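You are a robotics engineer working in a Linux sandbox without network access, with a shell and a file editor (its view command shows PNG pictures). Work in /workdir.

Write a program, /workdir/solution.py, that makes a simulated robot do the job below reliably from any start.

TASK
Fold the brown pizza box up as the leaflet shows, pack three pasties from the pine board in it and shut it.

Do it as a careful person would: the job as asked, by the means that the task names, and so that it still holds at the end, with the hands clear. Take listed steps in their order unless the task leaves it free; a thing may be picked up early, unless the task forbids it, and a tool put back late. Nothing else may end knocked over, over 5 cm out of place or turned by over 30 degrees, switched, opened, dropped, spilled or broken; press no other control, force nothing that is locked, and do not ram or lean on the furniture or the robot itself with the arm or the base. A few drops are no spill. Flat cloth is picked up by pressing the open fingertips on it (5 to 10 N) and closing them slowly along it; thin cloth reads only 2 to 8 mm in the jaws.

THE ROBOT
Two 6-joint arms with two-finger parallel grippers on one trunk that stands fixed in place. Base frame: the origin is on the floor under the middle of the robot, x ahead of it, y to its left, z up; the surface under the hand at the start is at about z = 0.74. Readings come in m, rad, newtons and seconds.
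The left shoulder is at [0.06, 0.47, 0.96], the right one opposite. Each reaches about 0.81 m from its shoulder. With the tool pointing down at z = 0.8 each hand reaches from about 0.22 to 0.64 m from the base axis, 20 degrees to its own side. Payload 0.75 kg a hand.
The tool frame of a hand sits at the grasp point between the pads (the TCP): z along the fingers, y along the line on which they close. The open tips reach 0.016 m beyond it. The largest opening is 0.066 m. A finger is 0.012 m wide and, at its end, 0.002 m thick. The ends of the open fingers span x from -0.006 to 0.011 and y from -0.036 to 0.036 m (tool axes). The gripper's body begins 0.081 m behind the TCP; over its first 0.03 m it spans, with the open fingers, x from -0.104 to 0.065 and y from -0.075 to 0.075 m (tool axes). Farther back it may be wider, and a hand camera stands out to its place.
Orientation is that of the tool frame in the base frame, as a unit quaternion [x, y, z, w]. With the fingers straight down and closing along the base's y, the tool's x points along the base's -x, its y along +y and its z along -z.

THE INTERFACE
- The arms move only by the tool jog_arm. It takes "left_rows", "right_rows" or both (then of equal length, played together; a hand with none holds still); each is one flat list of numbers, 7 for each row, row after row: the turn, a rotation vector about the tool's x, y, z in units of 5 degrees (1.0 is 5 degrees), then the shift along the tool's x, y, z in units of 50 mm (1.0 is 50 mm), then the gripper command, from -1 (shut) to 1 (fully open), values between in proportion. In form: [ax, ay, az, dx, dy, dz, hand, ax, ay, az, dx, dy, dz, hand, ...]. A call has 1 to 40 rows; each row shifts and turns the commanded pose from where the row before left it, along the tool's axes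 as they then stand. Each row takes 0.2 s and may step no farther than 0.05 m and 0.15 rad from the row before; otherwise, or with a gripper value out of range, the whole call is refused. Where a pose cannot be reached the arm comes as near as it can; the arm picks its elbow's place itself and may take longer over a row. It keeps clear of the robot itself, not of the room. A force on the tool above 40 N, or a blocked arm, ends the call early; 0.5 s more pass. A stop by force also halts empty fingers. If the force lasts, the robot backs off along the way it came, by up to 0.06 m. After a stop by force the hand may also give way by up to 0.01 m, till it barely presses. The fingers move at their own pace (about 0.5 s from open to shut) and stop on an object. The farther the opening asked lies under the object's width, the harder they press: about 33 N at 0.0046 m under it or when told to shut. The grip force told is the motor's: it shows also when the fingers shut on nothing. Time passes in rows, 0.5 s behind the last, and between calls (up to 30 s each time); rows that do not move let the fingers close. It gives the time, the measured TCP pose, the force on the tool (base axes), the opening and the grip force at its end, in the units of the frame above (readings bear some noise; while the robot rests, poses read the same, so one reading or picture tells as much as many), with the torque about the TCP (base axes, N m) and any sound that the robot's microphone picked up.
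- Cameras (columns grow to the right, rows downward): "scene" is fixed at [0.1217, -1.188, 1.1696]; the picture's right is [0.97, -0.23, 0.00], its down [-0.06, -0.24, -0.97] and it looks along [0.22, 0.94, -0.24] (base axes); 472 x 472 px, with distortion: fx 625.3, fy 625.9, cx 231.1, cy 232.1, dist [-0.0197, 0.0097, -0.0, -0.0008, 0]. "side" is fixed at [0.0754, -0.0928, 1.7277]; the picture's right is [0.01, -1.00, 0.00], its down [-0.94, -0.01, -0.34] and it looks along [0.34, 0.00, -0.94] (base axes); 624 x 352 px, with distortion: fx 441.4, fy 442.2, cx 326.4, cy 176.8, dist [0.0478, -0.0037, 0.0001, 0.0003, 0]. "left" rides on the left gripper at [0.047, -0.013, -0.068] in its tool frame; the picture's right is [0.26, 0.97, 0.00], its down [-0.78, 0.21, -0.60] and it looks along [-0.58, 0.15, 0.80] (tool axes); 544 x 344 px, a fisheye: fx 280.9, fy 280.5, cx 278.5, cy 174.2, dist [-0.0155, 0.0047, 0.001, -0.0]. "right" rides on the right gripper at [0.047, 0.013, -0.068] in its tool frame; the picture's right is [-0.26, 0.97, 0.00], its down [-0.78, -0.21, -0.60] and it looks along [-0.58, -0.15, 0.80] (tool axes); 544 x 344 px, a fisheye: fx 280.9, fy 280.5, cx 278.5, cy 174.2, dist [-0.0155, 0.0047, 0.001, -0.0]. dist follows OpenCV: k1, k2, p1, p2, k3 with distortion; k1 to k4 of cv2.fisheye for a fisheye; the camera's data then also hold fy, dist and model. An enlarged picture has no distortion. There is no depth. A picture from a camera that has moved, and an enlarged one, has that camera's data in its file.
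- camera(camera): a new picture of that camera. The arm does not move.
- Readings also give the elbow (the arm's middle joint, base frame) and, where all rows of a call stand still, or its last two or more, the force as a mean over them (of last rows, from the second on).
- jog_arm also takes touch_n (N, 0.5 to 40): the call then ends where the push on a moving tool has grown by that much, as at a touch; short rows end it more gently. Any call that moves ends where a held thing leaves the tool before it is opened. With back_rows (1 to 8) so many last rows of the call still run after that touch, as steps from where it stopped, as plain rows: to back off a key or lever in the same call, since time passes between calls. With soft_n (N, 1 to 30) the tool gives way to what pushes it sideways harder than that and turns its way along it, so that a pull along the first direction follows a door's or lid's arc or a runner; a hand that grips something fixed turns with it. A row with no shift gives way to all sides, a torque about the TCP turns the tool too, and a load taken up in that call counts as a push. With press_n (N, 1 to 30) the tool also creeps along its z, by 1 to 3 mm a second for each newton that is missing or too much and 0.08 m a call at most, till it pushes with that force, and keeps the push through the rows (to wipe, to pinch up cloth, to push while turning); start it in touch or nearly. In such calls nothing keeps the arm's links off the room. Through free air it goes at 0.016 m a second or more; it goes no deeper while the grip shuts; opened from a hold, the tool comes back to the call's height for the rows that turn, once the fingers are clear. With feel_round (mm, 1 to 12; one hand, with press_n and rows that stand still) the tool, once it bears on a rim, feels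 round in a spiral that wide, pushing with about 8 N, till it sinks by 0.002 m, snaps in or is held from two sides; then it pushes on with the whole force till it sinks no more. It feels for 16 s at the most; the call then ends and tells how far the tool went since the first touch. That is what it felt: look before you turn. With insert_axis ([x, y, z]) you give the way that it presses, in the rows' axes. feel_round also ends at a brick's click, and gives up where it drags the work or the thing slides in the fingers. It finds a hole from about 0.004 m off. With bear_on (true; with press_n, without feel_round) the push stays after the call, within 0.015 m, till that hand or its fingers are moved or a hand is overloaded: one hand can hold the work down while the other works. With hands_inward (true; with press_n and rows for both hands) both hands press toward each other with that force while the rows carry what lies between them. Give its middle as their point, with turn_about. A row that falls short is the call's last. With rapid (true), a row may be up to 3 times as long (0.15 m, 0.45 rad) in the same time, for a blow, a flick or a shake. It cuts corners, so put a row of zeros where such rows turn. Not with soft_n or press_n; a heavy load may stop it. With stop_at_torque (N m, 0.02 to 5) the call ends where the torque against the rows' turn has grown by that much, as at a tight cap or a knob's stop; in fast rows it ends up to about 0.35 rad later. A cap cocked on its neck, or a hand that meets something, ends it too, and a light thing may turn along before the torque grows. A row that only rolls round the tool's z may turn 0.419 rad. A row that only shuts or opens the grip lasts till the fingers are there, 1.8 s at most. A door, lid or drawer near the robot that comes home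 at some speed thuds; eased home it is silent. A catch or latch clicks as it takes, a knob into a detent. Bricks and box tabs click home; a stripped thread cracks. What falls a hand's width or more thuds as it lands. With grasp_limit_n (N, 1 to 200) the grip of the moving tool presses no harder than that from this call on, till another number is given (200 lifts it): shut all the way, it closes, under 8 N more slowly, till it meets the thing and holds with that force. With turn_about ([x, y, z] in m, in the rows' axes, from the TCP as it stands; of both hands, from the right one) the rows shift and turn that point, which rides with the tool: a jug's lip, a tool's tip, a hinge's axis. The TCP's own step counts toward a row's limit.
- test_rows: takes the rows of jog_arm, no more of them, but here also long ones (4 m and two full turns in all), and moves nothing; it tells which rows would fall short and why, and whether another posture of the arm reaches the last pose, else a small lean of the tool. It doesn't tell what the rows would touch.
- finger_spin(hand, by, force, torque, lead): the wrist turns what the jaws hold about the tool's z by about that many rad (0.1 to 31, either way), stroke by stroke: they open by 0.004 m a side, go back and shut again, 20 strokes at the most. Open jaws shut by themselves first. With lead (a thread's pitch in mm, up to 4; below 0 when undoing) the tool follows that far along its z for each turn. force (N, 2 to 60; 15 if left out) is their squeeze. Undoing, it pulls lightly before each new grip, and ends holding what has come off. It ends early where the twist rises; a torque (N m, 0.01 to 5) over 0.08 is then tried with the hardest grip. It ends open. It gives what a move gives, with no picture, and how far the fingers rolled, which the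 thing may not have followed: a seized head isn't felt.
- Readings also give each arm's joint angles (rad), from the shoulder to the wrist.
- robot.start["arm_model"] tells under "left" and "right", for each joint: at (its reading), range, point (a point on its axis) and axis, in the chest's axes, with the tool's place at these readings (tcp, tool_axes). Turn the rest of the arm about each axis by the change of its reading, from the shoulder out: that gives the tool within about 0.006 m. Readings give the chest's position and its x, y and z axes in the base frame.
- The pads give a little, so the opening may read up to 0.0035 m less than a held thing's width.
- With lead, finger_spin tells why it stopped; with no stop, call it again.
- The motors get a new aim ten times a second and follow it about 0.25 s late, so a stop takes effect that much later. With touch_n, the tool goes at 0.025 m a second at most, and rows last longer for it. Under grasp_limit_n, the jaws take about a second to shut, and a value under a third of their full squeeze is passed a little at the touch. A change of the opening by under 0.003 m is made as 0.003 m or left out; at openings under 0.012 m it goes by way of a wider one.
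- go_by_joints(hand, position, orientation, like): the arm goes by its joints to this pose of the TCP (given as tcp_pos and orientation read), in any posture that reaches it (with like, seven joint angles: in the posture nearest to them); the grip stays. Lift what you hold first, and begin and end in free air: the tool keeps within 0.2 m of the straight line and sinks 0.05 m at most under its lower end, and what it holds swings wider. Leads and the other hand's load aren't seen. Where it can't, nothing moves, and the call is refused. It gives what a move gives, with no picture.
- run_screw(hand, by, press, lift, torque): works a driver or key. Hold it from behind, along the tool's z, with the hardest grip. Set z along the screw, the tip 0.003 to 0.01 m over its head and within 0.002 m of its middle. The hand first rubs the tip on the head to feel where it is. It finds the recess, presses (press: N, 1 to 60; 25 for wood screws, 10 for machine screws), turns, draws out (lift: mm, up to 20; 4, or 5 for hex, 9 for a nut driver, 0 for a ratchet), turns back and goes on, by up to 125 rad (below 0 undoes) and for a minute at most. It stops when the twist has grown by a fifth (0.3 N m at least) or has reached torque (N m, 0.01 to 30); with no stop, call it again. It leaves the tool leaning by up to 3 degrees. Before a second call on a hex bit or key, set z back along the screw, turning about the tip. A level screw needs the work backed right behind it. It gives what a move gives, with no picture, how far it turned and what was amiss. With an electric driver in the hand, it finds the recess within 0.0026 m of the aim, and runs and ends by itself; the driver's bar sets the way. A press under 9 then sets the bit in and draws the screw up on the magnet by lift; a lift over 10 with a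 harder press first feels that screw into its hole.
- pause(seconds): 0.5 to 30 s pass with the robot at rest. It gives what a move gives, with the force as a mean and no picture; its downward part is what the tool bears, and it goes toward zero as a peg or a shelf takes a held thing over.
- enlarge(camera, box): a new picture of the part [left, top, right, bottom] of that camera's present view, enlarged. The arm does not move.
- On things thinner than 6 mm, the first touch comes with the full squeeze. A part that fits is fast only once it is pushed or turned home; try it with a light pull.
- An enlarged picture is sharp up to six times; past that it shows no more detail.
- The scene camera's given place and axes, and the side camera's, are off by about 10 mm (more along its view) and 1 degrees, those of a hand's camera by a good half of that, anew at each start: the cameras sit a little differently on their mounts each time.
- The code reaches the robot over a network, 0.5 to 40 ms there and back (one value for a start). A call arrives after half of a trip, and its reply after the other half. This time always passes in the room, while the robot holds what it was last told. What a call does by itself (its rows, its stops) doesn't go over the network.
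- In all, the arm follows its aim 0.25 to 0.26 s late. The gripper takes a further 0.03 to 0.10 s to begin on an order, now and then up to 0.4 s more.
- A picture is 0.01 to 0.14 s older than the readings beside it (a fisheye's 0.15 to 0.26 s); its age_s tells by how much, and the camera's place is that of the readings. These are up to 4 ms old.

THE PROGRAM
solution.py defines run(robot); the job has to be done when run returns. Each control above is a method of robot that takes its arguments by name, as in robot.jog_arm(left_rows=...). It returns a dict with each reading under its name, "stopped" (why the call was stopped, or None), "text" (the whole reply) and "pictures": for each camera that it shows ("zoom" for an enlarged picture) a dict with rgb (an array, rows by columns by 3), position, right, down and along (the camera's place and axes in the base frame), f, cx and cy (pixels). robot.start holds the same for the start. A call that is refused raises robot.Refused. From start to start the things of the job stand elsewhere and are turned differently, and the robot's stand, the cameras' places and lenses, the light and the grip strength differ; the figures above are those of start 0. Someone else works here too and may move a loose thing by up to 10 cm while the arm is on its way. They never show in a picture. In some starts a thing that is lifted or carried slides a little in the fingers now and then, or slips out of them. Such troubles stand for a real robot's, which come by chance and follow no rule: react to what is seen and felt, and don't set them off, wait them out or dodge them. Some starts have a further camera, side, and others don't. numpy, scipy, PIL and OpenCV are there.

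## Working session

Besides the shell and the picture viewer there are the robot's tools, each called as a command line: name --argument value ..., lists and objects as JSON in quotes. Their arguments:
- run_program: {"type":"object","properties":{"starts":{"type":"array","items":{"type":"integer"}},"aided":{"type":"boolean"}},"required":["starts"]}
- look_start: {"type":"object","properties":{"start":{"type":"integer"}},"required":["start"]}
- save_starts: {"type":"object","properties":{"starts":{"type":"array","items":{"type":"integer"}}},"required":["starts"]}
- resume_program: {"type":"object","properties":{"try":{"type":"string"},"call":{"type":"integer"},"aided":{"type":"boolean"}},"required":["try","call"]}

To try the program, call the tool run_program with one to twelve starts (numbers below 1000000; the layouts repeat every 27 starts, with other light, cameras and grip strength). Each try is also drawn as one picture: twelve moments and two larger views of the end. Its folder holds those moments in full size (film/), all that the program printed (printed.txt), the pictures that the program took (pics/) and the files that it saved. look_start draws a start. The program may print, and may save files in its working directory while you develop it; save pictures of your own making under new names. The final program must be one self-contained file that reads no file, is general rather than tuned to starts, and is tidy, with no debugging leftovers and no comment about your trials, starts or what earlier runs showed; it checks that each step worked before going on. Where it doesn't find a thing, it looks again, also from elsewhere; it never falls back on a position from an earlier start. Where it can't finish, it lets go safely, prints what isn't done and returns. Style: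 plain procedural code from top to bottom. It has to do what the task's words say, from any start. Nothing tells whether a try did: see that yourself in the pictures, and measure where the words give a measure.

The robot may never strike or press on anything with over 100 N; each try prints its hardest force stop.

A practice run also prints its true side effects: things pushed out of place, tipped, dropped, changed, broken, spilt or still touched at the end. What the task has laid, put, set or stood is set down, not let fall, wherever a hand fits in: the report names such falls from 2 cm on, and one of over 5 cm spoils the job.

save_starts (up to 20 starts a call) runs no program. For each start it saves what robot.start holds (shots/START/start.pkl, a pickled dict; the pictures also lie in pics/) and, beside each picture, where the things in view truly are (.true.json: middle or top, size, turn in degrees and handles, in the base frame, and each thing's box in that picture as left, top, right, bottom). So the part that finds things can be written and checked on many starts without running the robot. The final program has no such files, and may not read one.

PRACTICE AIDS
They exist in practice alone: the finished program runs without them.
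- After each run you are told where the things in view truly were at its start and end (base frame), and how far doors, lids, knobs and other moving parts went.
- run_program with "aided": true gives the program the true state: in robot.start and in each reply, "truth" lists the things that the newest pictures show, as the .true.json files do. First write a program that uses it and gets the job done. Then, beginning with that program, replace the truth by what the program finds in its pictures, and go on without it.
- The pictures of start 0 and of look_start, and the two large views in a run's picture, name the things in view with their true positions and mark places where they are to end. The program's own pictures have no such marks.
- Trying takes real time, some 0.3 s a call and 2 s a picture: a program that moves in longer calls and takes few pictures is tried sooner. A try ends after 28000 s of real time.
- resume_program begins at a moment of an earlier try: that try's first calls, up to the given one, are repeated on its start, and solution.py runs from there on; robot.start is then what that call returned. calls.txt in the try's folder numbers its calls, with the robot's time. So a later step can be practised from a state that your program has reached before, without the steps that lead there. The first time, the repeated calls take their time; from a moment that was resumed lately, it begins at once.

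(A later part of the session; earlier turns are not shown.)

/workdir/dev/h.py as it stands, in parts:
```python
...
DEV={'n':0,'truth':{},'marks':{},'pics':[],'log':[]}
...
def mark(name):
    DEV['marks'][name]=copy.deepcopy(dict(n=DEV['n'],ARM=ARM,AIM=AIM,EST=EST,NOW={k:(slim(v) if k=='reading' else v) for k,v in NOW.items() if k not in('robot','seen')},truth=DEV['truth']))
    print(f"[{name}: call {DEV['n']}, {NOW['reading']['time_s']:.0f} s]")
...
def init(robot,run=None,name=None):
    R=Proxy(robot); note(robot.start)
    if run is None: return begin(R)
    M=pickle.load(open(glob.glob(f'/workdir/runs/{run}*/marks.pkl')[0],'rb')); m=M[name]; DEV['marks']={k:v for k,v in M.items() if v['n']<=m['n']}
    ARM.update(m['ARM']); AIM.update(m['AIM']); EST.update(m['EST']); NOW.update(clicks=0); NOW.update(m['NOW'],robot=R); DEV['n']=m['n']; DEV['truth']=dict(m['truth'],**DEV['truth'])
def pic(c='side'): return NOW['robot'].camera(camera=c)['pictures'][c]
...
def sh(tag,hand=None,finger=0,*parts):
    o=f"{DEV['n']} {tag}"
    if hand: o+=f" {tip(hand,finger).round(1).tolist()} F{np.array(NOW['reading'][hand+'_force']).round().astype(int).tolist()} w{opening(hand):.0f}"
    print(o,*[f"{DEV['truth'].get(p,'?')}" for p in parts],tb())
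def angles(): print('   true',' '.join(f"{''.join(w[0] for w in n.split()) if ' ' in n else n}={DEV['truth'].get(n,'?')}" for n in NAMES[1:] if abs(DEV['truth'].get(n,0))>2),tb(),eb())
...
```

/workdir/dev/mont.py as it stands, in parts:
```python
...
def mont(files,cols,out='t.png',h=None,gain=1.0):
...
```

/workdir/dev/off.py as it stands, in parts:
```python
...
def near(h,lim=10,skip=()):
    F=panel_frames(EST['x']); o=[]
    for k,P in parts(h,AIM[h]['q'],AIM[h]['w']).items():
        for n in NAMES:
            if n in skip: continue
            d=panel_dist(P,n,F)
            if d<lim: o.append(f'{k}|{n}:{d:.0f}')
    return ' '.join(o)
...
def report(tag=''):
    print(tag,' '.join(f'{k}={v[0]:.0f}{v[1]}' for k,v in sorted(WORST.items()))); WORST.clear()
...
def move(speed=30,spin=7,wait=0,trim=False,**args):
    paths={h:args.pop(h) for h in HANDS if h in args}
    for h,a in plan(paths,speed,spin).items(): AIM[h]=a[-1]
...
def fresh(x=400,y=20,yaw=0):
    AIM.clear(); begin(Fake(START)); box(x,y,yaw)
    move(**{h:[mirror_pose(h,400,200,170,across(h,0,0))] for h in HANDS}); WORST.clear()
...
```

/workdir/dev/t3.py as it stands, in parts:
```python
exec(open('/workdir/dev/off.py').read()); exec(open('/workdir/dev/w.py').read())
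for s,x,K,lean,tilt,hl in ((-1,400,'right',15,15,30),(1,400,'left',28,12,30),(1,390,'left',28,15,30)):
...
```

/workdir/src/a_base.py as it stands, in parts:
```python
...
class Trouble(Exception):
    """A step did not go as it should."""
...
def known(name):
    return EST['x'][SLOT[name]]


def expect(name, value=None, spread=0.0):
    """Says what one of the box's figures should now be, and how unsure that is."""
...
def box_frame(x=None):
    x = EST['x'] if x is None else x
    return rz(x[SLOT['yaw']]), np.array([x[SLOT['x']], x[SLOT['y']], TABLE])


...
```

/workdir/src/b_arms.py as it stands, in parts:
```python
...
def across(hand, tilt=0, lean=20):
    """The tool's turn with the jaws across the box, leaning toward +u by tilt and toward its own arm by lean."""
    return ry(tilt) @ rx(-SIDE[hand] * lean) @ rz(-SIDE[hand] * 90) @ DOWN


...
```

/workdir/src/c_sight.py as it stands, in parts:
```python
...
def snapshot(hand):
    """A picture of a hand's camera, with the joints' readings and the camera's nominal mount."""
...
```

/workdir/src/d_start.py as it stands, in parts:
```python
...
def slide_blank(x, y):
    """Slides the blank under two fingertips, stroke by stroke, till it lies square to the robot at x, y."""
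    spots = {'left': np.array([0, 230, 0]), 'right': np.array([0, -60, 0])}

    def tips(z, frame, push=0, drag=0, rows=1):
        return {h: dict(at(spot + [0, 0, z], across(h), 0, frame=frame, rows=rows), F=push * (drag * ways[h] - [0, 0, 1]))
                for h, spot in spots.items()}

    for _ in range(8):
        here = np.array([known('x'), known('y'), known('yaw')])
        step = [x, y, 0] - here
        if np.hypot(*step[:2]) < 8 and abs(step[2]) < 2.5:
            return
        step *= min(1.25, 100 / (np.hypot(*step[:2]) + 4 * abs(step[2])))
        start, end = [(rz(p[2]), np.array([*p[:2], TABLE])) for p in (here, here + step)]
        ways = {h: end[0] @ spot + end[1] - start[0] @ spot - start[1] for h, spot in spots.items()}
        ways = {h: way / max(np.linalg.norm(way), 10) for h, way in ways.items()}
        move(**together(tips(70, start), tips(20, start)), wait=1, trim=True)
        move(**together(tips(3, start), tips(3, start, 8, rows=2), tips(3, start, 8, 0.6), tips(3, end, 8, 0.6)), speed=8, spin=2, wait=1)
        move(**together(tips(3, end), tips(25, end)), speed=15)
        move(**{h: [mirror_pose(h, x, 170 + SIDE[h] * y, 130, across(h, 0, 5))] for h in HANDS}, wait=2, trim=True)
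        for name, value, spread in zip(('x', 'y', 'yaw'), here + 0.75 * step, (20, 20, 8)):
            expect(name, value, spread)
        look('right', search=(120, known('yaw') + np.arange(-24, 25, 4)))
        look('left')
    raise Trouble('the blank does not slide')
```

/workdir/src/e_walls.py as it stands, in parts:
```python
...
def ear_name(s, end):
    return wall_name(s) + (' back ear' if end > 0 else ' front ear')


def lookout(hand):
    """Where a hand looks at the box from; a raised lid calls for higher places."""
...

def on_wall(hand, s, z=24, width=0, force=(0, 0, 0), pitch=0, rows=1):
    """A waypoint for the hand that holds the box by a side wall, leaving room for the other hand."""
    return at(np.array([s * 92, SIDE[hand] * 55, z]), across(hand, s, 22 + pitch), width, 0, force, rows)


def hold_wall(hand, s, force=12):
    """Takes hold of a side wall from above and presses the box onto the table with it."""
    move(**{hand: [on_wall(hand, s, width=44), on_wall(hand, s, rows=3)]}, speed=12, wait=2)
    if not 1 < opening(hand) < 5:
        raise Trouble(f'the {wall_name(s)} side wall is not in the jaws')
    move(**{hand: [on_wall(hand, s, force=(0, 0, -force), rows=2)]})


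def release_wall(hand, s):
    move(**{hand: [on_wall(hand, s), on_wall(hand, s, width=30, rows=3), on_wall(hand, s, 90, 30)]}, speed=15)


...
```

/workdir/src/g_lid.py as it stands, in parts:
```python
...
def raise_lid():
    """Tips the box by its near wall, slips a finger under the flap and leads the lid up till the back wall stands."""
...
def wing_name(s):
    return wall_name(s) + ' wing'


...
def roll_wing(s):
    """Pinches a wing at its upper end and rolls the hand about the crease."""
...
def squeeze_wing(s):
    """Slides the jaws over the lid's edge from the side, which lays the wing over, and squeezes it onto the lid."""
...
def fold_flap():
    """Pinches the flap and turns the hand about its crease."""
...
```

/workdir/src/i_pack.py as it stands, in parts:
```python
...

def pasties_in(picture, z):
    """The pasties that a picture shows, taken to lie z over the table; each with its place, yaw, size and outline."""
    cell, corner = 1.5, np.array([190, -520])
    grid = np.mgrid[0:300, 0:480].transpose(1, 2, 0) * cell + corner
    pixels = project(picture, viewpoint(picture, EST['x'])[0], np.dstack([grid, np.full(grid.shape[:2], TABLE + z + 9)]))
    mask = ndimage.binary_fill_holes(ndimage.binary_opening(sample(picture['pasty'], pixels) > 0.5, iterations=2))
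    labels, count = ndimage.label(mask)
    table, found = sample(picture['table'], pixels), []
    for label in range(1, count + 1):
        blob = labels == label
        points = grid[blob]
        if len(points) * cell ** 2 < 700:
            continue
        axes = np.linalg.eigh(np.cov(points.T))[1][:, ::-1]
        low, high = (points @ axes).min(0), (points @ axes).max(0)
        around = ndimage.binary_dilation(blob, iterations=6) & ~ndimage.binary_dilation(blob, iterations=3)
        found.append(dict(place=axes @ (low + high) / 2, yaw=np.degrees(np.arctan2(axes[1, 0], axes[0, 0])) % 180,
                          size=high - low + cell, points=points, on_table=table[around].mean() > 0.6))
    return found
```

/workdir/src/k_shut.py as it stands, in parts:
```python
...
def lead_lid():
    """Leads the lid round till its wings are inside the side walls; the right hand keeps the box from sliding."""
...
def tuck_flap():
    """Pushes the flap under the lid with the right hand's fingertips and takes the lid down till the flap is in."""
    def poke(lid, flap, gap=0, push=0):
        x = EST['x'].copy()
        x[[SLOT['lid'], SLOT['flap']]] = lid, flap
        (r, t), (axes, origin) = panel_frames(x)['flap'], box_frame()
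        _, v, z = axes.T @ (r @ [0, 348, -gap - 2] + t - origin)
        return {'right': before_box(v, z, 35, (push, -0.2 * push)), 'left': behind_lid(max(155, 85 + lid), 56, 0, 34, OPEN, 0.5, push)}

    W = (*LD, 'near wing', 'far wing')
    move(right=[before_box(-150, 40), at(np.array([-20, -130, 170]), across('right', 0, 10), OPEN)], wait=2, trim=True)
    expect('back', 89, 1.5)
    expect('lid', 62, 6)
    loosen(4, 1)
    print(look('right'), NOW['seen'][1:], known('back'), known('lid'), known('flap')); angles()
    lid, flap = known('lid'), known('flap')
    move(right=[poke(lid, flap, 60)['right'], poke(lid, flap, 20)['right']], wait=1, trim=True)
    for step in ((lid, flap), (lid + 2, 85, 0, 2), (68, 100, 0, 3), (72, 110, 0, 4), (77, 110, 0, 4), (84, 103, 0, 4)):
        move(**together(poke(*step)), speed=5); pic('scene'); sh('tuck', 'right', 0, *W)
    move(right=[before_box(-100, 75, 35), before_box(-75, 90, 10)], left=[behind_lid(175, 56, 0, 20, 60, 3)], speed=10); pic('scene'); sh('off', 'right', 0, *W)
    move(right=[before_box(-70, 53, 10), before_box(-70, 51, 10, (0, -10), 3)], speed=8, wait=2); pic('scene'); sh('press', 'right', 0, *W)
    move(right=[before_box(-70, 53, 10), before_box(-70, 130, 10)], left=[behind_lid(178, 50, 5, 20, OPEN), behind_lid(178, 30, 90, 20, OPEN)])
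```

```bash
cd /workdir; cat dev/off.py dev/v.py dev/p.py dev/crop.py dev/mont.py dev/w.py; ls runs | tail -8; ls runs/054*
```

```text
exec(open('/workdir/dev/h.py').read())
exec(open('/workdir/dev/w.py').read())
from scipy.spatial import cKDTree, ConvexHull
def surf(V,step=4):
    V=np.array(V,float); o=[]
    for s in ConvexHull(V).simplices:
        a,b,c=V[s]; n=int(max(np.linalg.norm(b-a),np.linalg.norm(c-a),np.linalg.norm(c-b))/step)+1
        o+=[a+(b-a)*i/n+(c-a)*j/n for i in range(n+1) for j in range(n+1-i)]
    return np.unique(np.round(np.array(o)/step*2)*step/2 if step>3 else np.round(o,1),axis=0)
def rect(x0,x1,y0,y1,z): return [(x,y,z) for x in (x0,x1) for y in (y0,y1)]
FING=surf(rect(-2.7,7.7,0,2,16)+rect(-24,29,6.5,32,-48),3); CARR=surf(rect(-22,27,2,36,-48)+rect(-20,24,0,40,-92),6)
BODY=np.vstack([surf(rect(-20,25,-55,55,-81)+rect(-20,25,-55,55,-100),7),surf(rect(-28,28,-38,38,-100)+rect(-28,28,-38,38,-215),8)])
BLOCK=surf([(x,y,z) for x,z in ((-104,-100),(-113,-122),(-75,-138),(-28,-132),(-28,-115)) for y in (-23,23)],6)
CAM=surf(rect(36,65,-12,12,-60)+rect(25,60,-12,12,-88),6)
def parts(h,q,w):
    p,R,_=true_pose(h,q); P={}
    for f in (-1,1): P['finger%+d'%f]=(FING+[0,w/2,0])*[1,f,1]; P['carr%+d'%f]=(CARR+[0,w/2,0])*[1,f,1]
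    P.update(body=BODY,block=BLOCK,cam=CAM+[0,-13*SIDE[h],0])
    return {k:v@R.T+p for k,v in P.items()}
def panel_dist(P,name,frames):
    r,t=frames[name]; L=(P-t)@r; c=np.array(PANELS[name][3],np.float32); dz=np.abs(L[:,2]-1.5)-1.5
    lo,hi=c.min(0),c.max(0); bb=np.maximum(np.maximum(lo-L[:,:2],L[:,:2]-hi),0); d=np.hypot(np.linalg.norm(bb,axis=1),np.maximum(dz,0))
    k=np.argsort(d)[:150]
    return min(np.hypot(max(0,-cv2.pointPolygonTest(c,(float(a),float(b)),True)),max(z,0)) for (a,b),z in zip(L[k,:2],dz[k]))
def near(h,lim=10,skip=()):
    F=panel_frames(EST['x']); o=[]
    for k,P in parts(h,AIM[h]['q'],AIM[h]['w']).items():
        for n in NAMES:
            if n in skip: continue
            d=panel_dist(P,n,F)
            if d<lim: o.append(f'{k}|{n}:{d:.0f}')
    return ' '.join(o)
WORST={}
def audit(aims):
    n=len(next(iter(aims.values())))
    def low(k,v,info=''):
        if v<WORST.get(k,(1e9,))[0]: WORST[k]=(v,info)
    for i in sorted(set([*range(1,n,2),n-1])):
        a={h:aims[h][i] if h in aims else AIM[h] for h in HANDS}; C={}
        for h in HANDS:
            q=a[h]['q']; P=parts(h,q,a[h]['w']); C[h]=np.vstack(list(P.values()))[::2]
            if h not in aims: continue
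            m=np.minimum(q-ARM[h]['range'][:,0],ARM[h]['range'][:,1]-q); low(h[0]+' limit',m.min()*57.3,f'j{m.argmin()}'); low(h[0]+' q5',q[4]*57.3)
            low('stand',np.hypot(np.maximum(C[h][:,0]-165,0),np.maximum(C[h][:,2]-830,0)).min(),h[0])
            for k in P:
                if not k.startswith('finger'): low('table',P[k][:,2].min()-740,h[0]+k)
        low('hands',cKDTree(C['left']).query(C['right'],distance_upper_bound=150)[0].min())
def report(tag=''):
    print(tag,' '.join(f'{k}={v[0]:.0f}{v[1]}' for k,v in sorted(WORST.items()))); WORST.clear()
_plan=plan
def plan(*a):
    aims=_plan(*a); audit(aims); return aims
def move(speed=30,spin=7,wait=0,trim=False,**args):
    paths={h:args.pop(h) for h in HANDS if h in args}
    for h,a in plan(paths,speed,spin).items(): AIM[h]=a[-1]
def read_joints(h): return AIM[h]['q'] if h in AIM else _rj(h)
def opening(h): return AIM[h]['w']
def look(*a,**k): return True
def pic(*a): pass
def sh(*a): pass
def angles(): pass
def mark(n): report(n)
class Fake:
    Refused=Exception
    def __init__(s,st): s.start=st
def _rj(hand): return inverse(hand,*read_pose(hand),np.array(NOW['reading'][hand+'_joint angles'])[JOINTS])[0]
def box(x,y,yaw=0):
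    for k,v in zip(('x','y','yaw'),(x,y,yaw)): expect(k,v)
def fresh(x=400,y=20,yaw=0):
    AIM.clear(); begin(Fake(START)); box(x,y,yaw)
    move(**{h:[mirror_pose(h,400,200,170,across(h,0,0))] for h in HANDS}); WORST.clear()
START=pickle.load(open('/workdir/shots/8/start.pkl','rb')); fresh()
def solve(h,w):
    best=None
    for q6 in (0,-1.5,1.5):
        q,ok=joints_for(h,w['p'],w['R'],np.array([SIDE[h]*0.7,0.5,1.0,0,1.4,q6]))
        if np.abs(forward(h,q)[0]-w['p']).max()<0.5:
            q[5]=(q[5]+np.pi)%(2*np.pi)-np.pi
            m=np.minimum(q-ARM[h]['range'][:,0],ARM[h]['range'][:,1]-q).min()
            if best is None or m>best[0]: best=(m,q)
    return best or (-9,None)
# offline replay of logged pictures
exec(open('/workdir/dev/h.py').read())
def load(run):
    global L
    L=pickle.load(open(sorted(glob.glob(f'/workdir/runs/{run}*/log.pkl'))[0],'rb')); ARM.update(L['ARM']); return L['pics']
class Cam:
    def __init__(s,e): s.e=e
    def camera(s,camera): return dict(pictures={camera:s.e['pic']})
def replay(e,est=True):
    NOW.update(robot=Cam(e),reading=e['reading'])
    if est: EST.update(copy.deepcopy(e['EST']))
    return snapshot(e['hand'])
def overlay(p,scale=2,wire=False):
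    im=cv2.resize((255*(p['rgb'][...,::-1]/255.)**(1/1.3)).astype(np.uint8),None,fx=scale,fy=scale,interpolation=cv2.INTER_CUBIC)
    view,frames=viewpoint(p,EST['x'])[0],panel_frames(EST['x'])
    if wire:
        for q in project(p,view,placed(frames,EDGE_POINTS+[0,0,1.5],EDGE_OWNERS)): cv2.circle(im,tuple(np.int32((q+.5)*scale)),1,(255,0,0),-1)
    flat,own,px,nr=silhouette(p,view,frames); off,found=card_edges(p,px,nr,3)
    wrong=(sample(p['table'],px-4*nr)>0.7)|(sample(p['card'],px+4*nr)>0.7)
    for q,f,w in zip(px,found,wrong): cv2.circle(im,tuple(np.int32((q+.5)*scale)),2,(0,0,255) if w else (0,255,0) if f else (0,255,255),-1)
    return im
def show(ims,cols=2): cv2.imwrite('/workdir/t.png',np.vstack([np.hstack(ims[i:i+cols]+[ims[0]*0]*(cols-len(ims[i:i+cols]))) for i in range(0,len(ims),cols)]))
exec(open('/workdir/dev/v.py').read())
import json
class F:
    def __init__(s,st): s.start=st
    def camera(s,camera): return s.start
def shot(s):
    st=pickle.load(open(f'/workdir/shots/{s}/start.pkl','rb')); ARM.clear(); begin(F(st)); p=snapshot('right'); fit_mount(p)
    T=[]
    for f in glob.glob(f'/workdir/shots/{s}/pics/*.true.json'):
        t=json.load(open(f)); T+=t if isinstance(t,list) else t.get('things',t)
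    return p,sorted({tuple(t['centre']):t for t in T if t['name']=='pasty'}.values(),key=lambda t:t['centre'])
if __name__=='__main__':
  ims=[]
  for s in (0,5,7,13,18,22,31,36,38):
    p,P=shot(s)
    im=cv2.GaussianBlur(p['rgb'].astype(np.float32),(0,0),0.7)+4; r,g,b=np.moveaxis(im,-1,0)
    c=np.dstack([np.log(r/g),np.log(g/b),np.log(g)])-ARM['right']['table']
    ims.append(cv2.applyColorMap(np.uint8(np.clip((c[...,1]+0.1)/1.0,0,1)*255),cv2.COLORMAP_TURBO)[:230,130:460])
    m=c[...,1]>0.45; print(s,np.percentile(c[m],[5,50,95],0).round(2).T.tolist())
  ims=[cv2.resize(i,None,fx=1.4,fy=1.4) for i in ims]; show(ims,3)
import sys,glob,cv2,numpy as np
run=sorted(glob.glob('runs/%s*'%sys.argv[1]))[-1]
fs=eval("sorted(f for f in glob.glob(run+'/pics/*scene.png') if '/000_' not in f)[%s]"%sys.argv[2]); x0,y0,x1,y1=map(int,sys.argv[3].split(',')); k=float(sys.argv[4]); cols=int(sys.argv[5])
ims=[cv2.resize((255*(cv2.imread(f)[y0:y1,x0:x1]/255.)**(1/1.5)).astype(np.uint8),None,fx=k,fy=k,interpolation=cv2.INTER_CUBIC) for f in fs]
cv2.imwrite('t.png',np.vstack([np.hstack(ims[i:i+cols]+[ims[0]*0]*(cols-len(ims[i:i+cols]))) for i in range(0,len(ims),cols)]))
import sys,glob,cv2,numpy as np
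def mont(files,cols,out='t.png',h=None,gain=1.0):
    ims=[cv2.imread(f) for f in files]
    h=h or max(i.shape[0] for i in ims)
    ims=[cv2.resize(i,(int(i.shape[1]*h/i.shape[0]),h),interpolation=cv2.INTER_AREA if i.shape[0]>h else cv2.INTER_CUBIC) for i in ims]
    for i,f in zip(ims,files):
        i[:]=(255*(i/255.)**(1/gain)).astype(np.uint8); cv2.putText(i,f.split('/')[-1][:-4],(4,16),0,0.5,(0,255,255),1)
    rows=[np.hstack(ims[i:i+cols]) for i in range(0,len(ims),cols)]
    W=max(r.shape[1] for r in rows)
    cv2.imwrite(out,np.vstack([np.pad(r,((0,0),(0,W-r.shape[1]),(0,0))) for r in rows]))
if __name__=='__main__':
    run=sorted(glob.glob('runs/%s*'%sys.argv[1]))[-1] if sys.argv[1]!='last' else sorted(glob.glob('runs/*'))[-1]
    fs=[f for f in sorted(glob.glob(run+'/pics/*%s.png'%sys.argv[2])) if '/000_' not in f]
    if len(sys.argv)>6: fs=eval('fs[%s]'%sys.argv[6])
    mont(fs,int(sys.argv[3]),h=int(sys.argv[4]) if len(sys.argv)>4 else None,gain=float(sys.argv[5]) if len(sys.argv)>5 else 1.3)
FR=('front','rim','inner')
LD=('back','lid','flap')
047_start3
048_start3
049_start3
050_start3
051_start3
052_start3
053_start3
054_start3
calls.txt
film
film.png
log.pkl
marks.pkl
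pics
printed.txt
solution.py
```

View /workdir/start0/pics/000_side.png

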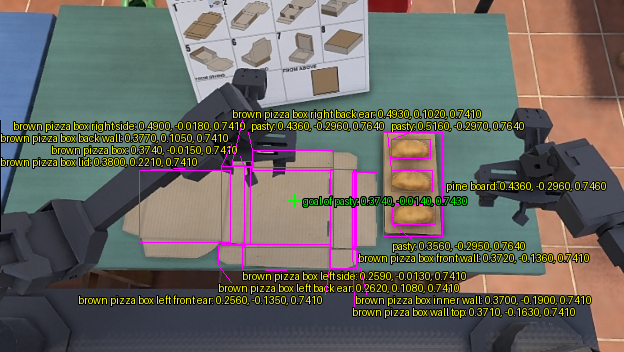

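View /workdir/leaf.png

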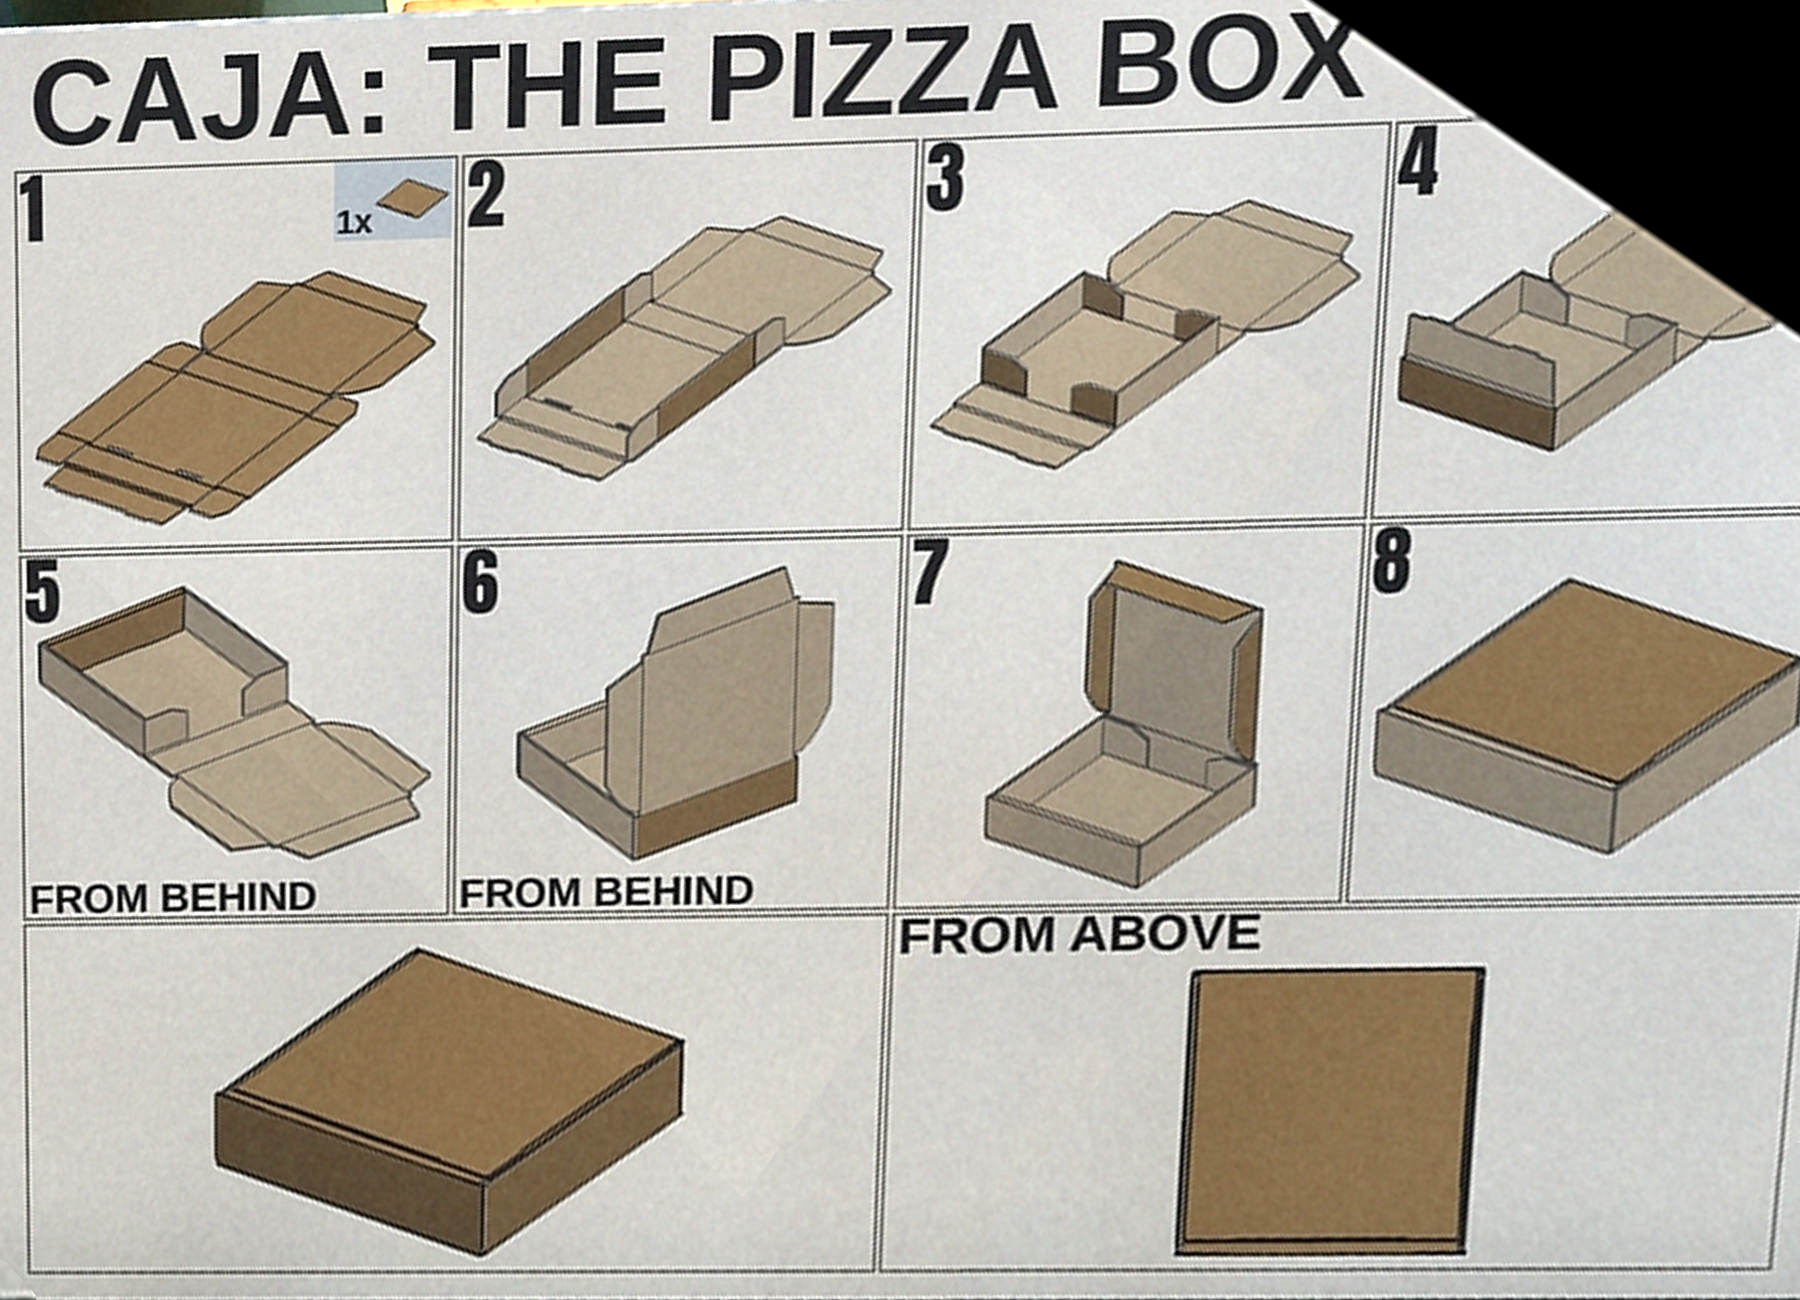

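```bash
cd /workdir; cp -r src dev/src_054; python - <<'E'
import re
s=open('src/i_pack.py').read()
s+='''

def view_pasties(waypoint):
    """Looks from a waypoint of the right hand; gives the pasties inside the box and those outside it."""
    move(right=[waypoint], wait=2, trim=True)
    picture, (axes, origin) = snapshot('right'), box_frame()
    inside, outside = [], []
    for pasty in pasties_in(picture, BOARD):
        if np.abs((pasty['place'] - origin[:2]) @ axes[:2, :2]).max() < 92:
            inside.append(pasty)
        else:
            outside.append(pasty)
    return inside, outside


def on_pasty(place, yaw, z, width, rows=1):
    """A waypoint for the right hand with its jaws across a pasty."""
    return at(np.array([*place, z]), rz(yaw - 90) @ across('right', 0, 5), width, rows=rows, frame=ROOM)
'''
s=s.replace('''def pasties_in(''','''BOARD = 12.0


def pasties_in(''')
open('src/i_pack.py','w').write(s)
s=open('src/d_start.py').read()
s=s.replace("'right': np.array([0, -60, 0])}","'right': np.array([0, -20 if known('front') > 25 else -60, 0])}")
open('src/d_start.py','w').write(s)
E
cat > /tmp/a.py <<'E'
exec(open('/workdir/dev/off.py').read())
def setup(x,y,**a):
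    fresh(x,y)
    for k,v in {**dict(near=90,far=90,front=90,rim=90,inner=90),**{ear_name(s,e):82 for s in(-1,1) for e in(-1,1)},**a}.items(): expect(k,v)
import traceback
for x,y in((390,-55),(400,-40),(410,-55)):
  print('==',x,y)
  try:
    setup(x,y)
    move(**{h:[lookout(h)] for h in HANDS}); raise_lid(); report('lid'); expect('back',35)
    move(**{h:[lookout(h)] for h in HANDS}); report('look')
    opening=lambda h:3
    for s in(-1,1):
        roll_wing(s); report('roll%d'%s); expect(wing_name(s),80); move(**{h:[lookout(h)] for h in HANDS})
    for s in(-1,1):
        squeeze_wing(s); report('sq%d'%s); expect(wing_name(s),92); move(**{h:[lookout(h)] for h in HANDS})
    fold_flap(); report('flap'); expect('flap',62); expect('back',30); move(**{h:[lookout(h)] for h in HANDS})
    for u,v,t in((-33,-26,90),(33,-26,90),(0,54,0),(0,54,180)):
        try:
            move(right=[on_pasty((x+u,y+v),t,70,50),on_pasty((x+u,y+v),t,5,54)]); print(near('right',14,('bottom',))); report(str((u,v,t)))
        except Trouble as e: print(e)
        move(right=[lookout('right')])
    NOW['seen']=(0,0,0)
    lead_lid(); report('lead'); tuck_flap(); report('tuck')
  except Trouble as e: print(traceback.format_exc()[-300:])
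E
python /tmp/a.py
```

```text
== 390 -55
~~~~~~~~~^^
  File "/workdir/src/g_lid.py", line 12, in raise_lid
    hold_wall('right', -1, 0)
    ~~~~~~~~~^^^^^^^^^^^^^^^^
  File "/workdir/src/e_walls.py", line 131, in hold_wall
    raise Trouble(f'the {wall_name(s)} side wall is not in the jaws')
Trouble: the near side wall is not in the jaws

== 400 -40
~~~~~~~~~^^
  File "/workdir/src/g_lid.py", line 12, in raise_lid
    hold_wall('right', -1, 0)
    ~~~~~~~~~^^^^^^^^^^^^^^^^
  File "/workdir/src/e_walls.py", line 131, in hold_wall
    raise Trouble(f'the {wall_name(s)} side wall is not in the jaws')
Trouble: the near side wall is not in the jaws

== 410 -55
~~~~~~~~~^^
  File "/workdir/src/g_lid.py", line 12, in raise_lid
    hold_wall('right', -1, 0)
    ~~~~~~~~~^^^^^^^^^^^^^^^^
  File "/workdir/src/e_walls.py", line 131, in hold_wall
    raise Trouble(f'the {wall_name(s)} side wall is not in the jaws')
Trouble: the near side wall is not in the jaws
```

```bash
cd /workdir; sed -i 's/^import traceback/import traceback; opening=lambda h:3/' /tmp/a.py; python /tmp/a.py
```

```text
== 390 -55
ear', 'far back ear')
    ~~~~^^^^^^^^^^^^^^^^^^^^^^^^^^^^
  File "<string>", line 55, in move
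  File "<string>", line 52, in plan
  File "/workdir/src/b_arms.py", line 111, in plan
    raise Trouble(f'the {hand} hand cannot reach {np.round(p)}')
Trouble: the left hand cannot reach [392.   5. 976.]

== 400 -40
ear', 'far back ear')
    ~~~~^^^^^^^^^^^^^^^^^^^^^^^^^^^^
  File "<string>", line 55, in move
  File "<string>", line 52, in plan
  File "/workdir/src/b_arms.py", line 111, in plan
    raise Trouble(f'the {hand} hand cannot reach {np.round(p)}')
Trouble: the left hand cannot reach [402.  20. 976.]

== 410 -55
ear', 'far back ear')
    ~~~~^^^^^^^^^^^^^^^^^^^^^^^^^^^^
  File "<string>", line 55, in move
  File "<string>", line 52, in plan
  File "/workdir/src/b_arms.py", line 111, in plan
    raise Trouble(f'the {hand} hand cannot reach {np.round(p)}')
Trouble: the left hand cannot reach [412.  17. 978.]
```

```bash
cd /workdir; cp dev/src_054/d_start.py src/d_start.py; cat >> src/g_lid.py <<'E'


def shift_box(x, y):
    """Takes the tray by both side walls and slides it till it stands square to the robot at x, y."""
    for _ in range(3):
        if np.hypot(known('x') - x, known('y') - y) < 18 and abs(known('yaw')) < 5:
            return
        move(**{h: [on_wall(h, SIDE[h], z, 44) for z in (110, 65)] for h in HANDS}, wait=1, trim=True)
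        for hand in HANDS:
            hold_wall(hand, SIDE[hand], 0)
        for name, value in (('x', x), ('y', y), ('yaw', 0)):
            expect(name, value)
        move(**{h: [on_wall(h, SIDE[h])] for h in HANDS}, speed=8, spin=2, wait=1)
        for hand in HANDS:
            release_wall(hand, SIDE[hand])
        inspect()
    raise Trouble('the tray does not slide')
E
cat > /tmp/a.py <<'E'
exec(open('/workdir/dev/off.py').read())
def setup(x,y,**a):
    fresh(x,y)
    for k,v in {**dict(near=90,far=90,front=90,rim=90,inner=90),**{ear_name(s,e):82 for s in(-1,1) for e in(-1,1)},**a}.items(): expect(k,v)
import traceback; opening=lambda h:3
def inspect(*a,**k): move(**{h:[lookout(h)] for h in HANDS})
for x,y in((390,-55),(400,-40),(410,-55),(370,-55)):
  print('==',x,y)
  try:
    setup(400,20,back=30,flap=62,**{'near wing':92,'far wing':92}); inspect()
    move(**{h: [on_wall(h, SIDE[h], z, 44) for z in (110, 65,24)] for h in HANDS}); print(near('left'),near('right'))
    shift_box(x,y); report('shift')
    for u,v,t in((-33,-26,90),(33,-26,90),(0,54,0),(0,54,180)):
        try:
            move(right=[on_pasty((x+u,y+v),t,70,50),on_pasty((x+u,y+v),t,5,54)]); print(near('right',14,('bottom',))); report(str((u,v,t)))
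        except Trouble as e: print(e)
        move(right=[lookout('right')])
    NOW['seen']=(0,0,0)
    lead_lid(); report('lead'); tuck_flap(); report('tuck')
  except Trouble as e: print(traceback.format_exc()[-300:])
E
python /tmp/a.py
```

```text
== 390 -55
cam|far wing:8 finger-1|front:9 finger-1|rim:4 finger-1|inner:4
shift hands=109 l limit=9j1 l q5=53 r limit=31j1 r q5=23 stand=77r table=70rcam
finger+1|near:6
(-33, -26, 90) r limit=29j1 r q5=48 stand=126r table=67rcarr-1
finger-1|far:6
(33, -26, 90) r limit=22j1 r q5=50 stand=130r table=67rcarr+1
finger+1|back:12
(0, 54, 0) r limit=12j1 r q5=56 stand=155r table=67rcarr-1
finger-1|back:12
(0, 54, 180) r limit=7j1 r q5=59 stand=134r table=67rcarr+1
lead l limit=31j1 l q5=33 r limit=11j1 r q5=40 stand=137r table=38lcarr+1
True (0, 0) 89.0 62.0 62.0
tuck hands=65 l limit=27j1 l q5=34 r limit=38j1 r q5=35 stand=161r table=52rcarr-1
== 400 -40
cam|far wing:8 finger-1|front:9 finger-1|rim:4 finger-1|inner:4
shift hands=109 l limit=10j1 l q5=53 r limit=31j1 r q5=25 stand=81r table=70rcam
finger+1|near:6
(-33, -26, 90) r limit=26j1 r q5=51 stand=136r table=67rcarr-1
finger-1|far:6
(33, -26, 90) r limit=18j1 r q5=53 stand=140r table=67rcarr+1
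finger+1|back:12
(0, 54, 0) r limit=7j1 r q5=59 stand=165r table=67rcarr-1
the right hand cannot reach [399.  14. 761.]
lead l limit=31j1 l q5=35 r limit=12j1 r q5=40 stand=158r table=38lcarr+1
True (0, 0) 89.0 62.0 62.0
tuck hands=65 l limit=28j1 l q5=35 r limit=35j1 r q5=36 stand=171r table=52rcarr-1
== 410 -55
cam|far wing:8 finger-1|front:9 finger-1|rim:4 finger-1|inner:4
shift hands=109 l limit=3j1 l q5=53 r limit=31j1 r q5=25 stand=81r table=70rcam
finger+1|near:6
(-33, -26, 90) r limit=27j1 r q5=50 stand=146r table=67rcarr-1
finger-1|far:6
(33, -26, 90) r limit=19j1 r q5=52 stand=150r table=67rcarr+1
finger+1|back:12
(0, 54, 0) r limit=9j1 r q5=59 stand=175r table=67rcarr-1
finger-1|back:12
(0, 54, 180) r limit=2j1 r q5=61 stand=153r table=67rcarr+1
lead l limit=29j1 l q5=35 r limit=6j1 r q5=41 stand=156r table=38lcarr+1
True (0, 0) 89.0 62.0 62.0
tuck hands=65 l limit=25j1 l q5=36 r limit=35j1 r q5=37 stand=181r table=52rcarr-1
== 370 -55
cam|far wing:8 finger-1|front:9 finger-1|rim:4 finger-1|inner:4
shift hands=109 l limit=13j1 l q5=53 r limit=31j1 r q5=21 stand=58r table=70rcam
finger+1|near:6
(-33, -26, 90) r limit=31j1 r q5=46 stand=106r table=67rcarr-1
finger-1|far:6
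(33, -26, 90) r limit=24j1 r q5=48 stand=110r table=67rcarr+1
finger+1|back:12
(0, 54, 0) r limit=15j1 r q5=54 stand=135r table=67rcarr-1
finger-1|back:12
(0, 54, 180) r limit=11j1 r q5=57 stand=115r table=67rcarr+1
lead l limit=33j1 l q5=31 r limit=14j1 r q5=39 stand=119r table=38lcarr+1
True (0, 0) 89.0 62.0 62.0
tuck hands=65 l limit=30j1 l q5=32 r limit=40j1 r q5=33 stand=141r table=52rcarr-1
```

```bash
cd /workdir; python - <<'E'
s=open('src/e_walls.py').read()
s=s.replace('''def on_wall(hand, s, z=24, width=0, force=(0, 0, 0), pitch=0, rows=1):''','''def on_wall(hand, s, z=24, width=0, force=(0, 0, 0), pitch=0, rows=1):''')
s=s.replace('''    return at(np.array([s * 92, SIDE[hand] * 55, z]), across(hand, s, 22 + pitch), width, 0, force, rows)''',
'''    v = SIDE[hand] * (55 if known('back') < 15 else 20)
    return at(np.array([s * 92, v, z]), across(hand, s, 22 + pitch), width, 0, force, rows)''')
open('src/e_walls.py','w').write(s)
E
cat > solution.py <<'E'
exec(open('/workdir/dev/h.py').read()); exec(open('/workdir/dev/w.py').read())
def tp(): print('   pasties',[(*np.round(np.array(t['centre'])*1e3).astype(int).tolist(),round(t['yaw']),t.get('tilt')) for t in DEV['truth']['pasties']])
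@guarded
def run(robot):
    init(robot,'053','flap')
    shift_box(380,-55); angles(); mark('shifted')
    for u,v,yaw in ((-33,-26,90),(33,-26,90),(0,54,0)):
        inside,outside=view_pasties(at(np.array([400,-340,220]),across('right',0,-10),OPEN,frame=ROOM))
        print([(p['place'].round().tolist(),round(p['yaw']),p['size'].round().tolist(),p['on_table']) for p in outside+inside]); tp()
        p=min(outside,key=lambda p:p['place'][0])
        inside,outside=view_pasties(on_pasty(p['place']+[0,-15],p['yaw'],82,OPEN))
        p=min(outside,key=lambda q:np.linalg.norm(q['place']-p['place'])); print(p['place'].round().tolist(),round(p['yaw']),p['size'].round().tolist())
        P,Y=p['place'],p['yaw']
        move(right=[on_pasty(P,Y,50,OPEN),on_pasty(P,Y,14,OPEN)],speed=10,wait=1); sh('down','right'); pic('right')
        move(right=[on_pasty(P,Y,14,0)],wait=8,grasp_limit_n=4); sh('grip','right'); print(NOW['reading']['right_finger_force']); pic('right'); tp()
        move(right=[on_pasty(P,Y,68,0)],speed=12,carrying=True); sh('up','right'); pic('right'); tp()
        axes,origin=box_frame(); Q=origin[:2]+axes[:2,:2]@(u,v); Z=yaw+known('yaw')
        move(right=[on_pasty(Q,Z,68,0)],speed=25,carrying=True,wait=1,trim=True); sh('over','right'); pic('right'); tp()
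        move(right=[on_pasty(Q,Z,5,0)],speed=10,carrying=True,wait=1); sh('set','right'); pic('right'); tp()
        w=opening('right')+8
        move(right=[on_pasty(Q,Z,5,w,4),on_pasty(Q,Z,70,w)],speed=12); sh('off','right'); pic('right'); tp()
    inside,outside=view_pasties(lookout('right')); print([(p['place'].round().tolist(),round(p['yaw']),p['size'].round().tolist()) for p in inside]); angles(); mark('packed')
E
```

```text
(no output)
```

resume_program --try "053_start3" --call 278 --aided true

```text
start 3: the program ran to its end; ended at 614 s after 61 calls; force stops 0; side effects: none; picture: runs/055_start3/film.png
truly, at the start (base frame, m): brown pizza box middle [0.464, -0.033, 0.741], turned -12.0 degrees; pasty middle [0.442, -0.323, 0.764], turned -92.0 degrees; brown pizza box inside top [0.465, -0.031, 0.743], turned -12.0 degrees; pasty middle [0.362, -0.326, 0.764], turned -81.0 degrees; pasty middle [0.522, -0.319, 0.764], turned -84.0 degrees; brown pizza box left side middle [0.351, -0.008, 0.741], turned to 0.0 degrees (shut 90.0, open 0.0); brown pizza box left back ear middle [0.377, 0.11, 0.741], turned to 0.0 degrees (shut 90.0, open 0.0); pine board middle [0.442, -0.323, 0.746], turned -87.0 degrees; brown pizza box back wall middle [0.49, 0.085, 0.741], turned to -0.0 degrees (shut 90.0, open 0.0); brown pizza box left front ear middle [0.325, -0.127, 0.741], turned to -0.0 degrees (shut 90.0, open 0.0); brown pizza box inner wall middle [0.427, -0.204, 0.741], turned to 0.0 degrees (shut 90.0, open 0.0); brown pizza box left lid wing middle [0.412, 0.224, 0.741], turned to 0.0 degrees (shut 90.0, open 0.0); brown pizza box wall top middle [0.432, -0.177, 0.741], turned to -0.0 degrees (shut 90.0, open 0.0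); brown pizza box front wall middle [0.438, -0.151, 0.741], turned to -0.0 degrees (shut 90.0, open 0.0); brown pizza box lid middle [0.515, 0.198, 0.741], turned to 0.0 degrees (shut 90.0, open 0.0); brown pizza box right side middle [0.577, -0.057, 0.741], turned to 0.0 degrees (shut 90.0, open 0.0)
truly, at the end (base frame, m): brown pizza box middle [0.375, -0.05, 0.741], turned 0.0 degrees; pasty middle [0.343, -0.075, 0.755], turned -91.0 degrees; brown pizza box inside top [0.375, -0.048, 0.743], turned 0.0 degrees; pasty middle [0.409, -0.074, 0.755], turned -90.0 degrees; pasty middle [0.375, 0.003, 0.755], turned 177.0 degrees; brown pizza box wall top middle [0.376, -0.143, 0.79], turned to 90.0 degrees (shut 90.0, open 0.0); brown pizza box lid flap middle [0.373, 0.246, 0.876], turned to 63.3 degrees (shut 90.0, open 0.0); brown pizza box inner wall middle [0.376, -0.14, 0.766], turned to 89.1 degrees (shut 90.0, open 0.0); brown pizza box left side middle [0.284, -0.051, 0.766], turned to 89.4 degrees (shut 90.0, open 0.0); brown pizza box front wall middle [0.376, -0.147, 0.766], turned to 89.4 degrees (shut 90.0, open 0.0); brown pizza box left front ear middle [0.314, -0.144, 0.766], turned to 89.6 degrees (shut 90.0, open 0.0); brown pizza box right side middle [0.467, -0.049, 0.766], turned to 89.2 degrees (shut 90.0, open 0.0); brown pizza box left back ear middle [0.31, 0.046, 0.766], turned to 83.9 degrees (shut 90.0, open 0.0); brown pizza box right back ear middle [0.439, 0.045, 0.766], turned to 87.9 degrees (shut 90.0, open 0.0); brown pizza box back wall middle [0.374, 0.067, 0.754], turned to 30.9 degrees (shut 90.0, open 0.0); brown pizza box left lid wing middle [0.287, 0.161, 0.829], turned to 91.4 degrees (shut 90.0, open 0.0)
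truly, parts that move: brown pizza box left side turns from 90 (shut) to 0 (open) degrees: 0 at the start, 0 to 89.4 on the way, 89.4 at the end; brown pizza box left back ear turns from 90 (shut) to 0 (open) degrees: 0 at the start, 0 to 83.9 on the way, 83.9 at the end; brown pizza box back wall turns from 90 (shut) to 0 (open) degrees: -0 at the start, -0 to 30.9 on the way, 30.9 at the end; brown pizza box left front ear turns from 90 (shut) to 0 (open) degrees: -0 at the start, -0 to 89.6 on the way, 89.6 at the end; brown pizza box inner wall turns from 90 (shut) to 0 (open) degrees: 0 at the start, 0 to 89.1 on the way, 89.1 at the end; brown pizza box left lid wing turns from 90 (shut) to 0 (open) degrees: 0 at the start, 0 to 91.4 on the way, 91.4 at the end; brown pizza box wall top turns from 90 (shut) to 0 (open) degrees: -0 at the start, -0 to 90 on the way, 90 at the end; brown pizza box front wall turns from 90 (shut) to 0 (open) degrees: -0 at the start, -0 to 89.4 on the way, 89.4 at the end
9.3] F[0, 1, -5] w52 box 375,-50,0
   pasties [(343, -75, 755, -91, 0), (442, -323, 764, -92, 0), (522, -319, 764, -84, 0)]
[([441.0, -325.0], 88, [92.0, 46.0], np.False_), ([517.0, -322.0], 96, [91.0, 43.0], np.False_), ([347.0, -83.0], 98, [71.0, 40.0], np.False_)]
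   pasties [(343, -75, 755, -91, 0), (442, -323, 764, -92, 0), (522, -319, 764, -84, 0)]
[442.0, -330.0] 87 [86.0, 44.0]
310 down [62.1, -273.8, 12.7] F[1, 1, 2] w64 box 375,-50,0
312 grip [60.4, -274.2, 10.4] F[0, 0, 4] w44 box 375,-50,0
3.7
   pasties [(343, -75, 755, -91, 0), (440, -323, 764, -93, 0), (522, -319, 764, -84, 0)]
314 up [63.0, -273.2, 64.2] F[0, 1, -6] w44 box 375,-50,0
   pasties [(343, -75, 755, -91, 0), (443, -322, 818, -92, 0), (522, -319, 764, -84, 0)]
316 over [36.3, -27.2, 66.6] F[-6, -7, 0] w44 box 375,-50,0
   pasties [(343, -75, 755, -91, 0), (413, -76, 820, -90, 1), (522, -319, 764, -84, 0)]
318 set [31.8, -25.6, 7.0] F[1, 1, 2] w44 box 375,-50,0
   pasties [(343, -75, 755, -91, 0), (409, -74, 760, -90, 0), (522, -319, 764, -84, 0)]
320 off [32.0, -25.4, 69.1] F[1, 1, -4] w52 box 375,-50,0
   pasties [(343, -75, 755, -91, 0), (409, -74, 755, -90, 0), (522, -319, 764, -84, 0)]
[([517.0, -323.0], 96, [92.0, 43.0], np.False_), ([346.0, -82.0], 96, [70.0, 41.0], np.False_), ([409.0, -83.0], 99, [71.0, 40.0], np.False_)]
   pasties [(343, -75, 755, -91, 0), (409, -74, 755, -90, 0), (522, -319, 764, -84, 0)]
[522.0, -325.0] 97 [86.0, 45.0]
326 down [140.7, -270.0, 13.4] F[1, 0, 3] w66 box 375,-50,0
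328 grip [140.1, -269.3, 11.3] F[-1, 0, 4] w44 box 375,-50,0
3.5
   pasties [(343, -75, 755, -91, 0), (409, -74, 755, -90, 0), (520, -319, 764, -85, 0)]
330 up [139.6, -270.8, 64.6] F[1, 0, -4] w44 box 375,-50,0
   pasties [(343, -75, 755, -91, 0), (409, -74, 755, -90, 0), (519, -321, 817, -85, 0)]
332 over [2.9, 54.7, 68.5] F[-6, -10, 0] w44 box 375,-50,0
   pasties [(343, -75, 755, -91, 0), (409, -74, 755, -90, 0), (378, 4, 821, 178, 1)]
334 set [-0.5, 53.1, 6.0] F[-1, 0, 2] w44 box 375,-50,0
   pasties [(343, -75, 755, -91, 0), (409, -74, 755, -90, 0), (375, 3, 758, 177, 1)]
336 off [-0.2, 55.6, 70.1] F[1, 2, -4] w52 box 375,-50,0
   pasties [(343, -75, 755, -91, 0), (409, -74, 755, -90, 0), (375, 3, 755, 177, 0)]
[([379.0, -5.0], 178, [87.0, 47.0]), ([410.0, -60.0], 134, [52.0, 33.0])]
   true front=89.4 rim=90.0 inner=89.1 back=30.9 flap=63.3 near=89.4 nfe=89.6 nbe=83.9 nw=91.4 far=89.2 ffe=90.6 fbe=87.9 fw=91.2 box 375,-50,0 est 380.5,-54.4,-0.1
[packed: call 339, 614 s]
```

```bash
cd /workdir; head -22 runs/055*/printed.txt; python dev/mont.py 055 right 4 250 1.3 "[0,1,2,3,4,5,6,7,8,9,-5,-4,-3,-2,-1,-1]" 2>/dev/null || python - <<'E'
import sys,glob; sys.path.insert(0,'dev')
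from mont import mont
fs=[f for f in sorted(glob.glob('runs/055*/pics/*right.png')) if '/000_' not in f]
mont([fs[i] for i in (1,2,3,4,5,6,7,8,9,-4,-2,-1)],3,h=300,gain=1.2)
E
```

```text
   true front=89.4 rim=90.0 inner=89.1 back=30.9 flap=63.3 near=89.4 nfe=89.6 nbe=83.9 nw=91.4 far=89.2 ffe=90.6 fbe=87.9 fw=91.2 box 375,-50,0 est 380.5,-54.4,-0.1
[shifted: call 289, 548 s]
[([364.0, -329.0], 99, [91.0, 44.0], np.False_), ([441.0, -326.0], 88, [90.0, 46.0], np.False_), ([516.0, -323.0], 96, [92.0, 44.0], np.False_)]
   pasties [(442, -323, 764, -92, 0), (362, -326, 764, -81, 0), (522, -319, 764, -84, 0)]
[363.0, -331.0] 100 [86.0, 45.0]
294 down [-16.1, -277.7, 15.8] F[0, 0, 3] w64 box 375,-50,0
296 grip [-17.3, -276.8, 14.4] F[1, 0, 3] w44 box 375,-50,0
3.9
   pasties [(442, -323, 764, -92, 0), (363, -326, 764, -81, 0), (522, -319, 764, -84, 0)]
298 up [-16.6, -279.0, 68.3] F[0, 0, -6] w44 box 375,-50,0
   pasties [(363, -329, 818, -81, 0), (442, -323, 764, -92, 0), (522, -319, 764, -84, 0)]
300 over [-26.4, -30.3, 71.1] F[-4, -6, 0] w44 box 375,-50,0
   pasties [(350, -80, 821, -91, 1), (442, -323, 764, -92, 0), (522, -319, 764, -84, 0)]
302 set [-33.9, -25.4, 6.0] F[0, 2, 1] w44 box 375,-50,0
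   pasties [(343, -75, 755, -91, 1), (442, -323, 764, -92, 0), (522, -319, 764, -84, 0)]
304 off [-34.3, -25.7, 69.3] F[0, 1, -5] w52 box 375,-50,0
   pasties [(343, -75, 755, -91, 0), (442, -323, 764, -92, 0), (522, -319, 764, -84, 0)]
[([441.0, -325.0], 88, [92.0, 46.0], np.False_), ([517.0, -322.0], 96, [91.0, 43.0], np.False_), ([347.0, -83.0], 98, [71.0, 40.0], np.False_)]
   pasties [(343, -75, 755, -91, 0), (442, -323, 764, -92, 0), (522, -319, 764, -84, 0)]
[442.0, -330.0] 87 [86.0, 44.0]
310 down [62.1, -273.8, 12.7] F[1, 1, 2] w64 box 375,-50,0
312 grip [60.4, -274.2, 10.4] F[0, 0, 4] w44 box 375,-50,0
```

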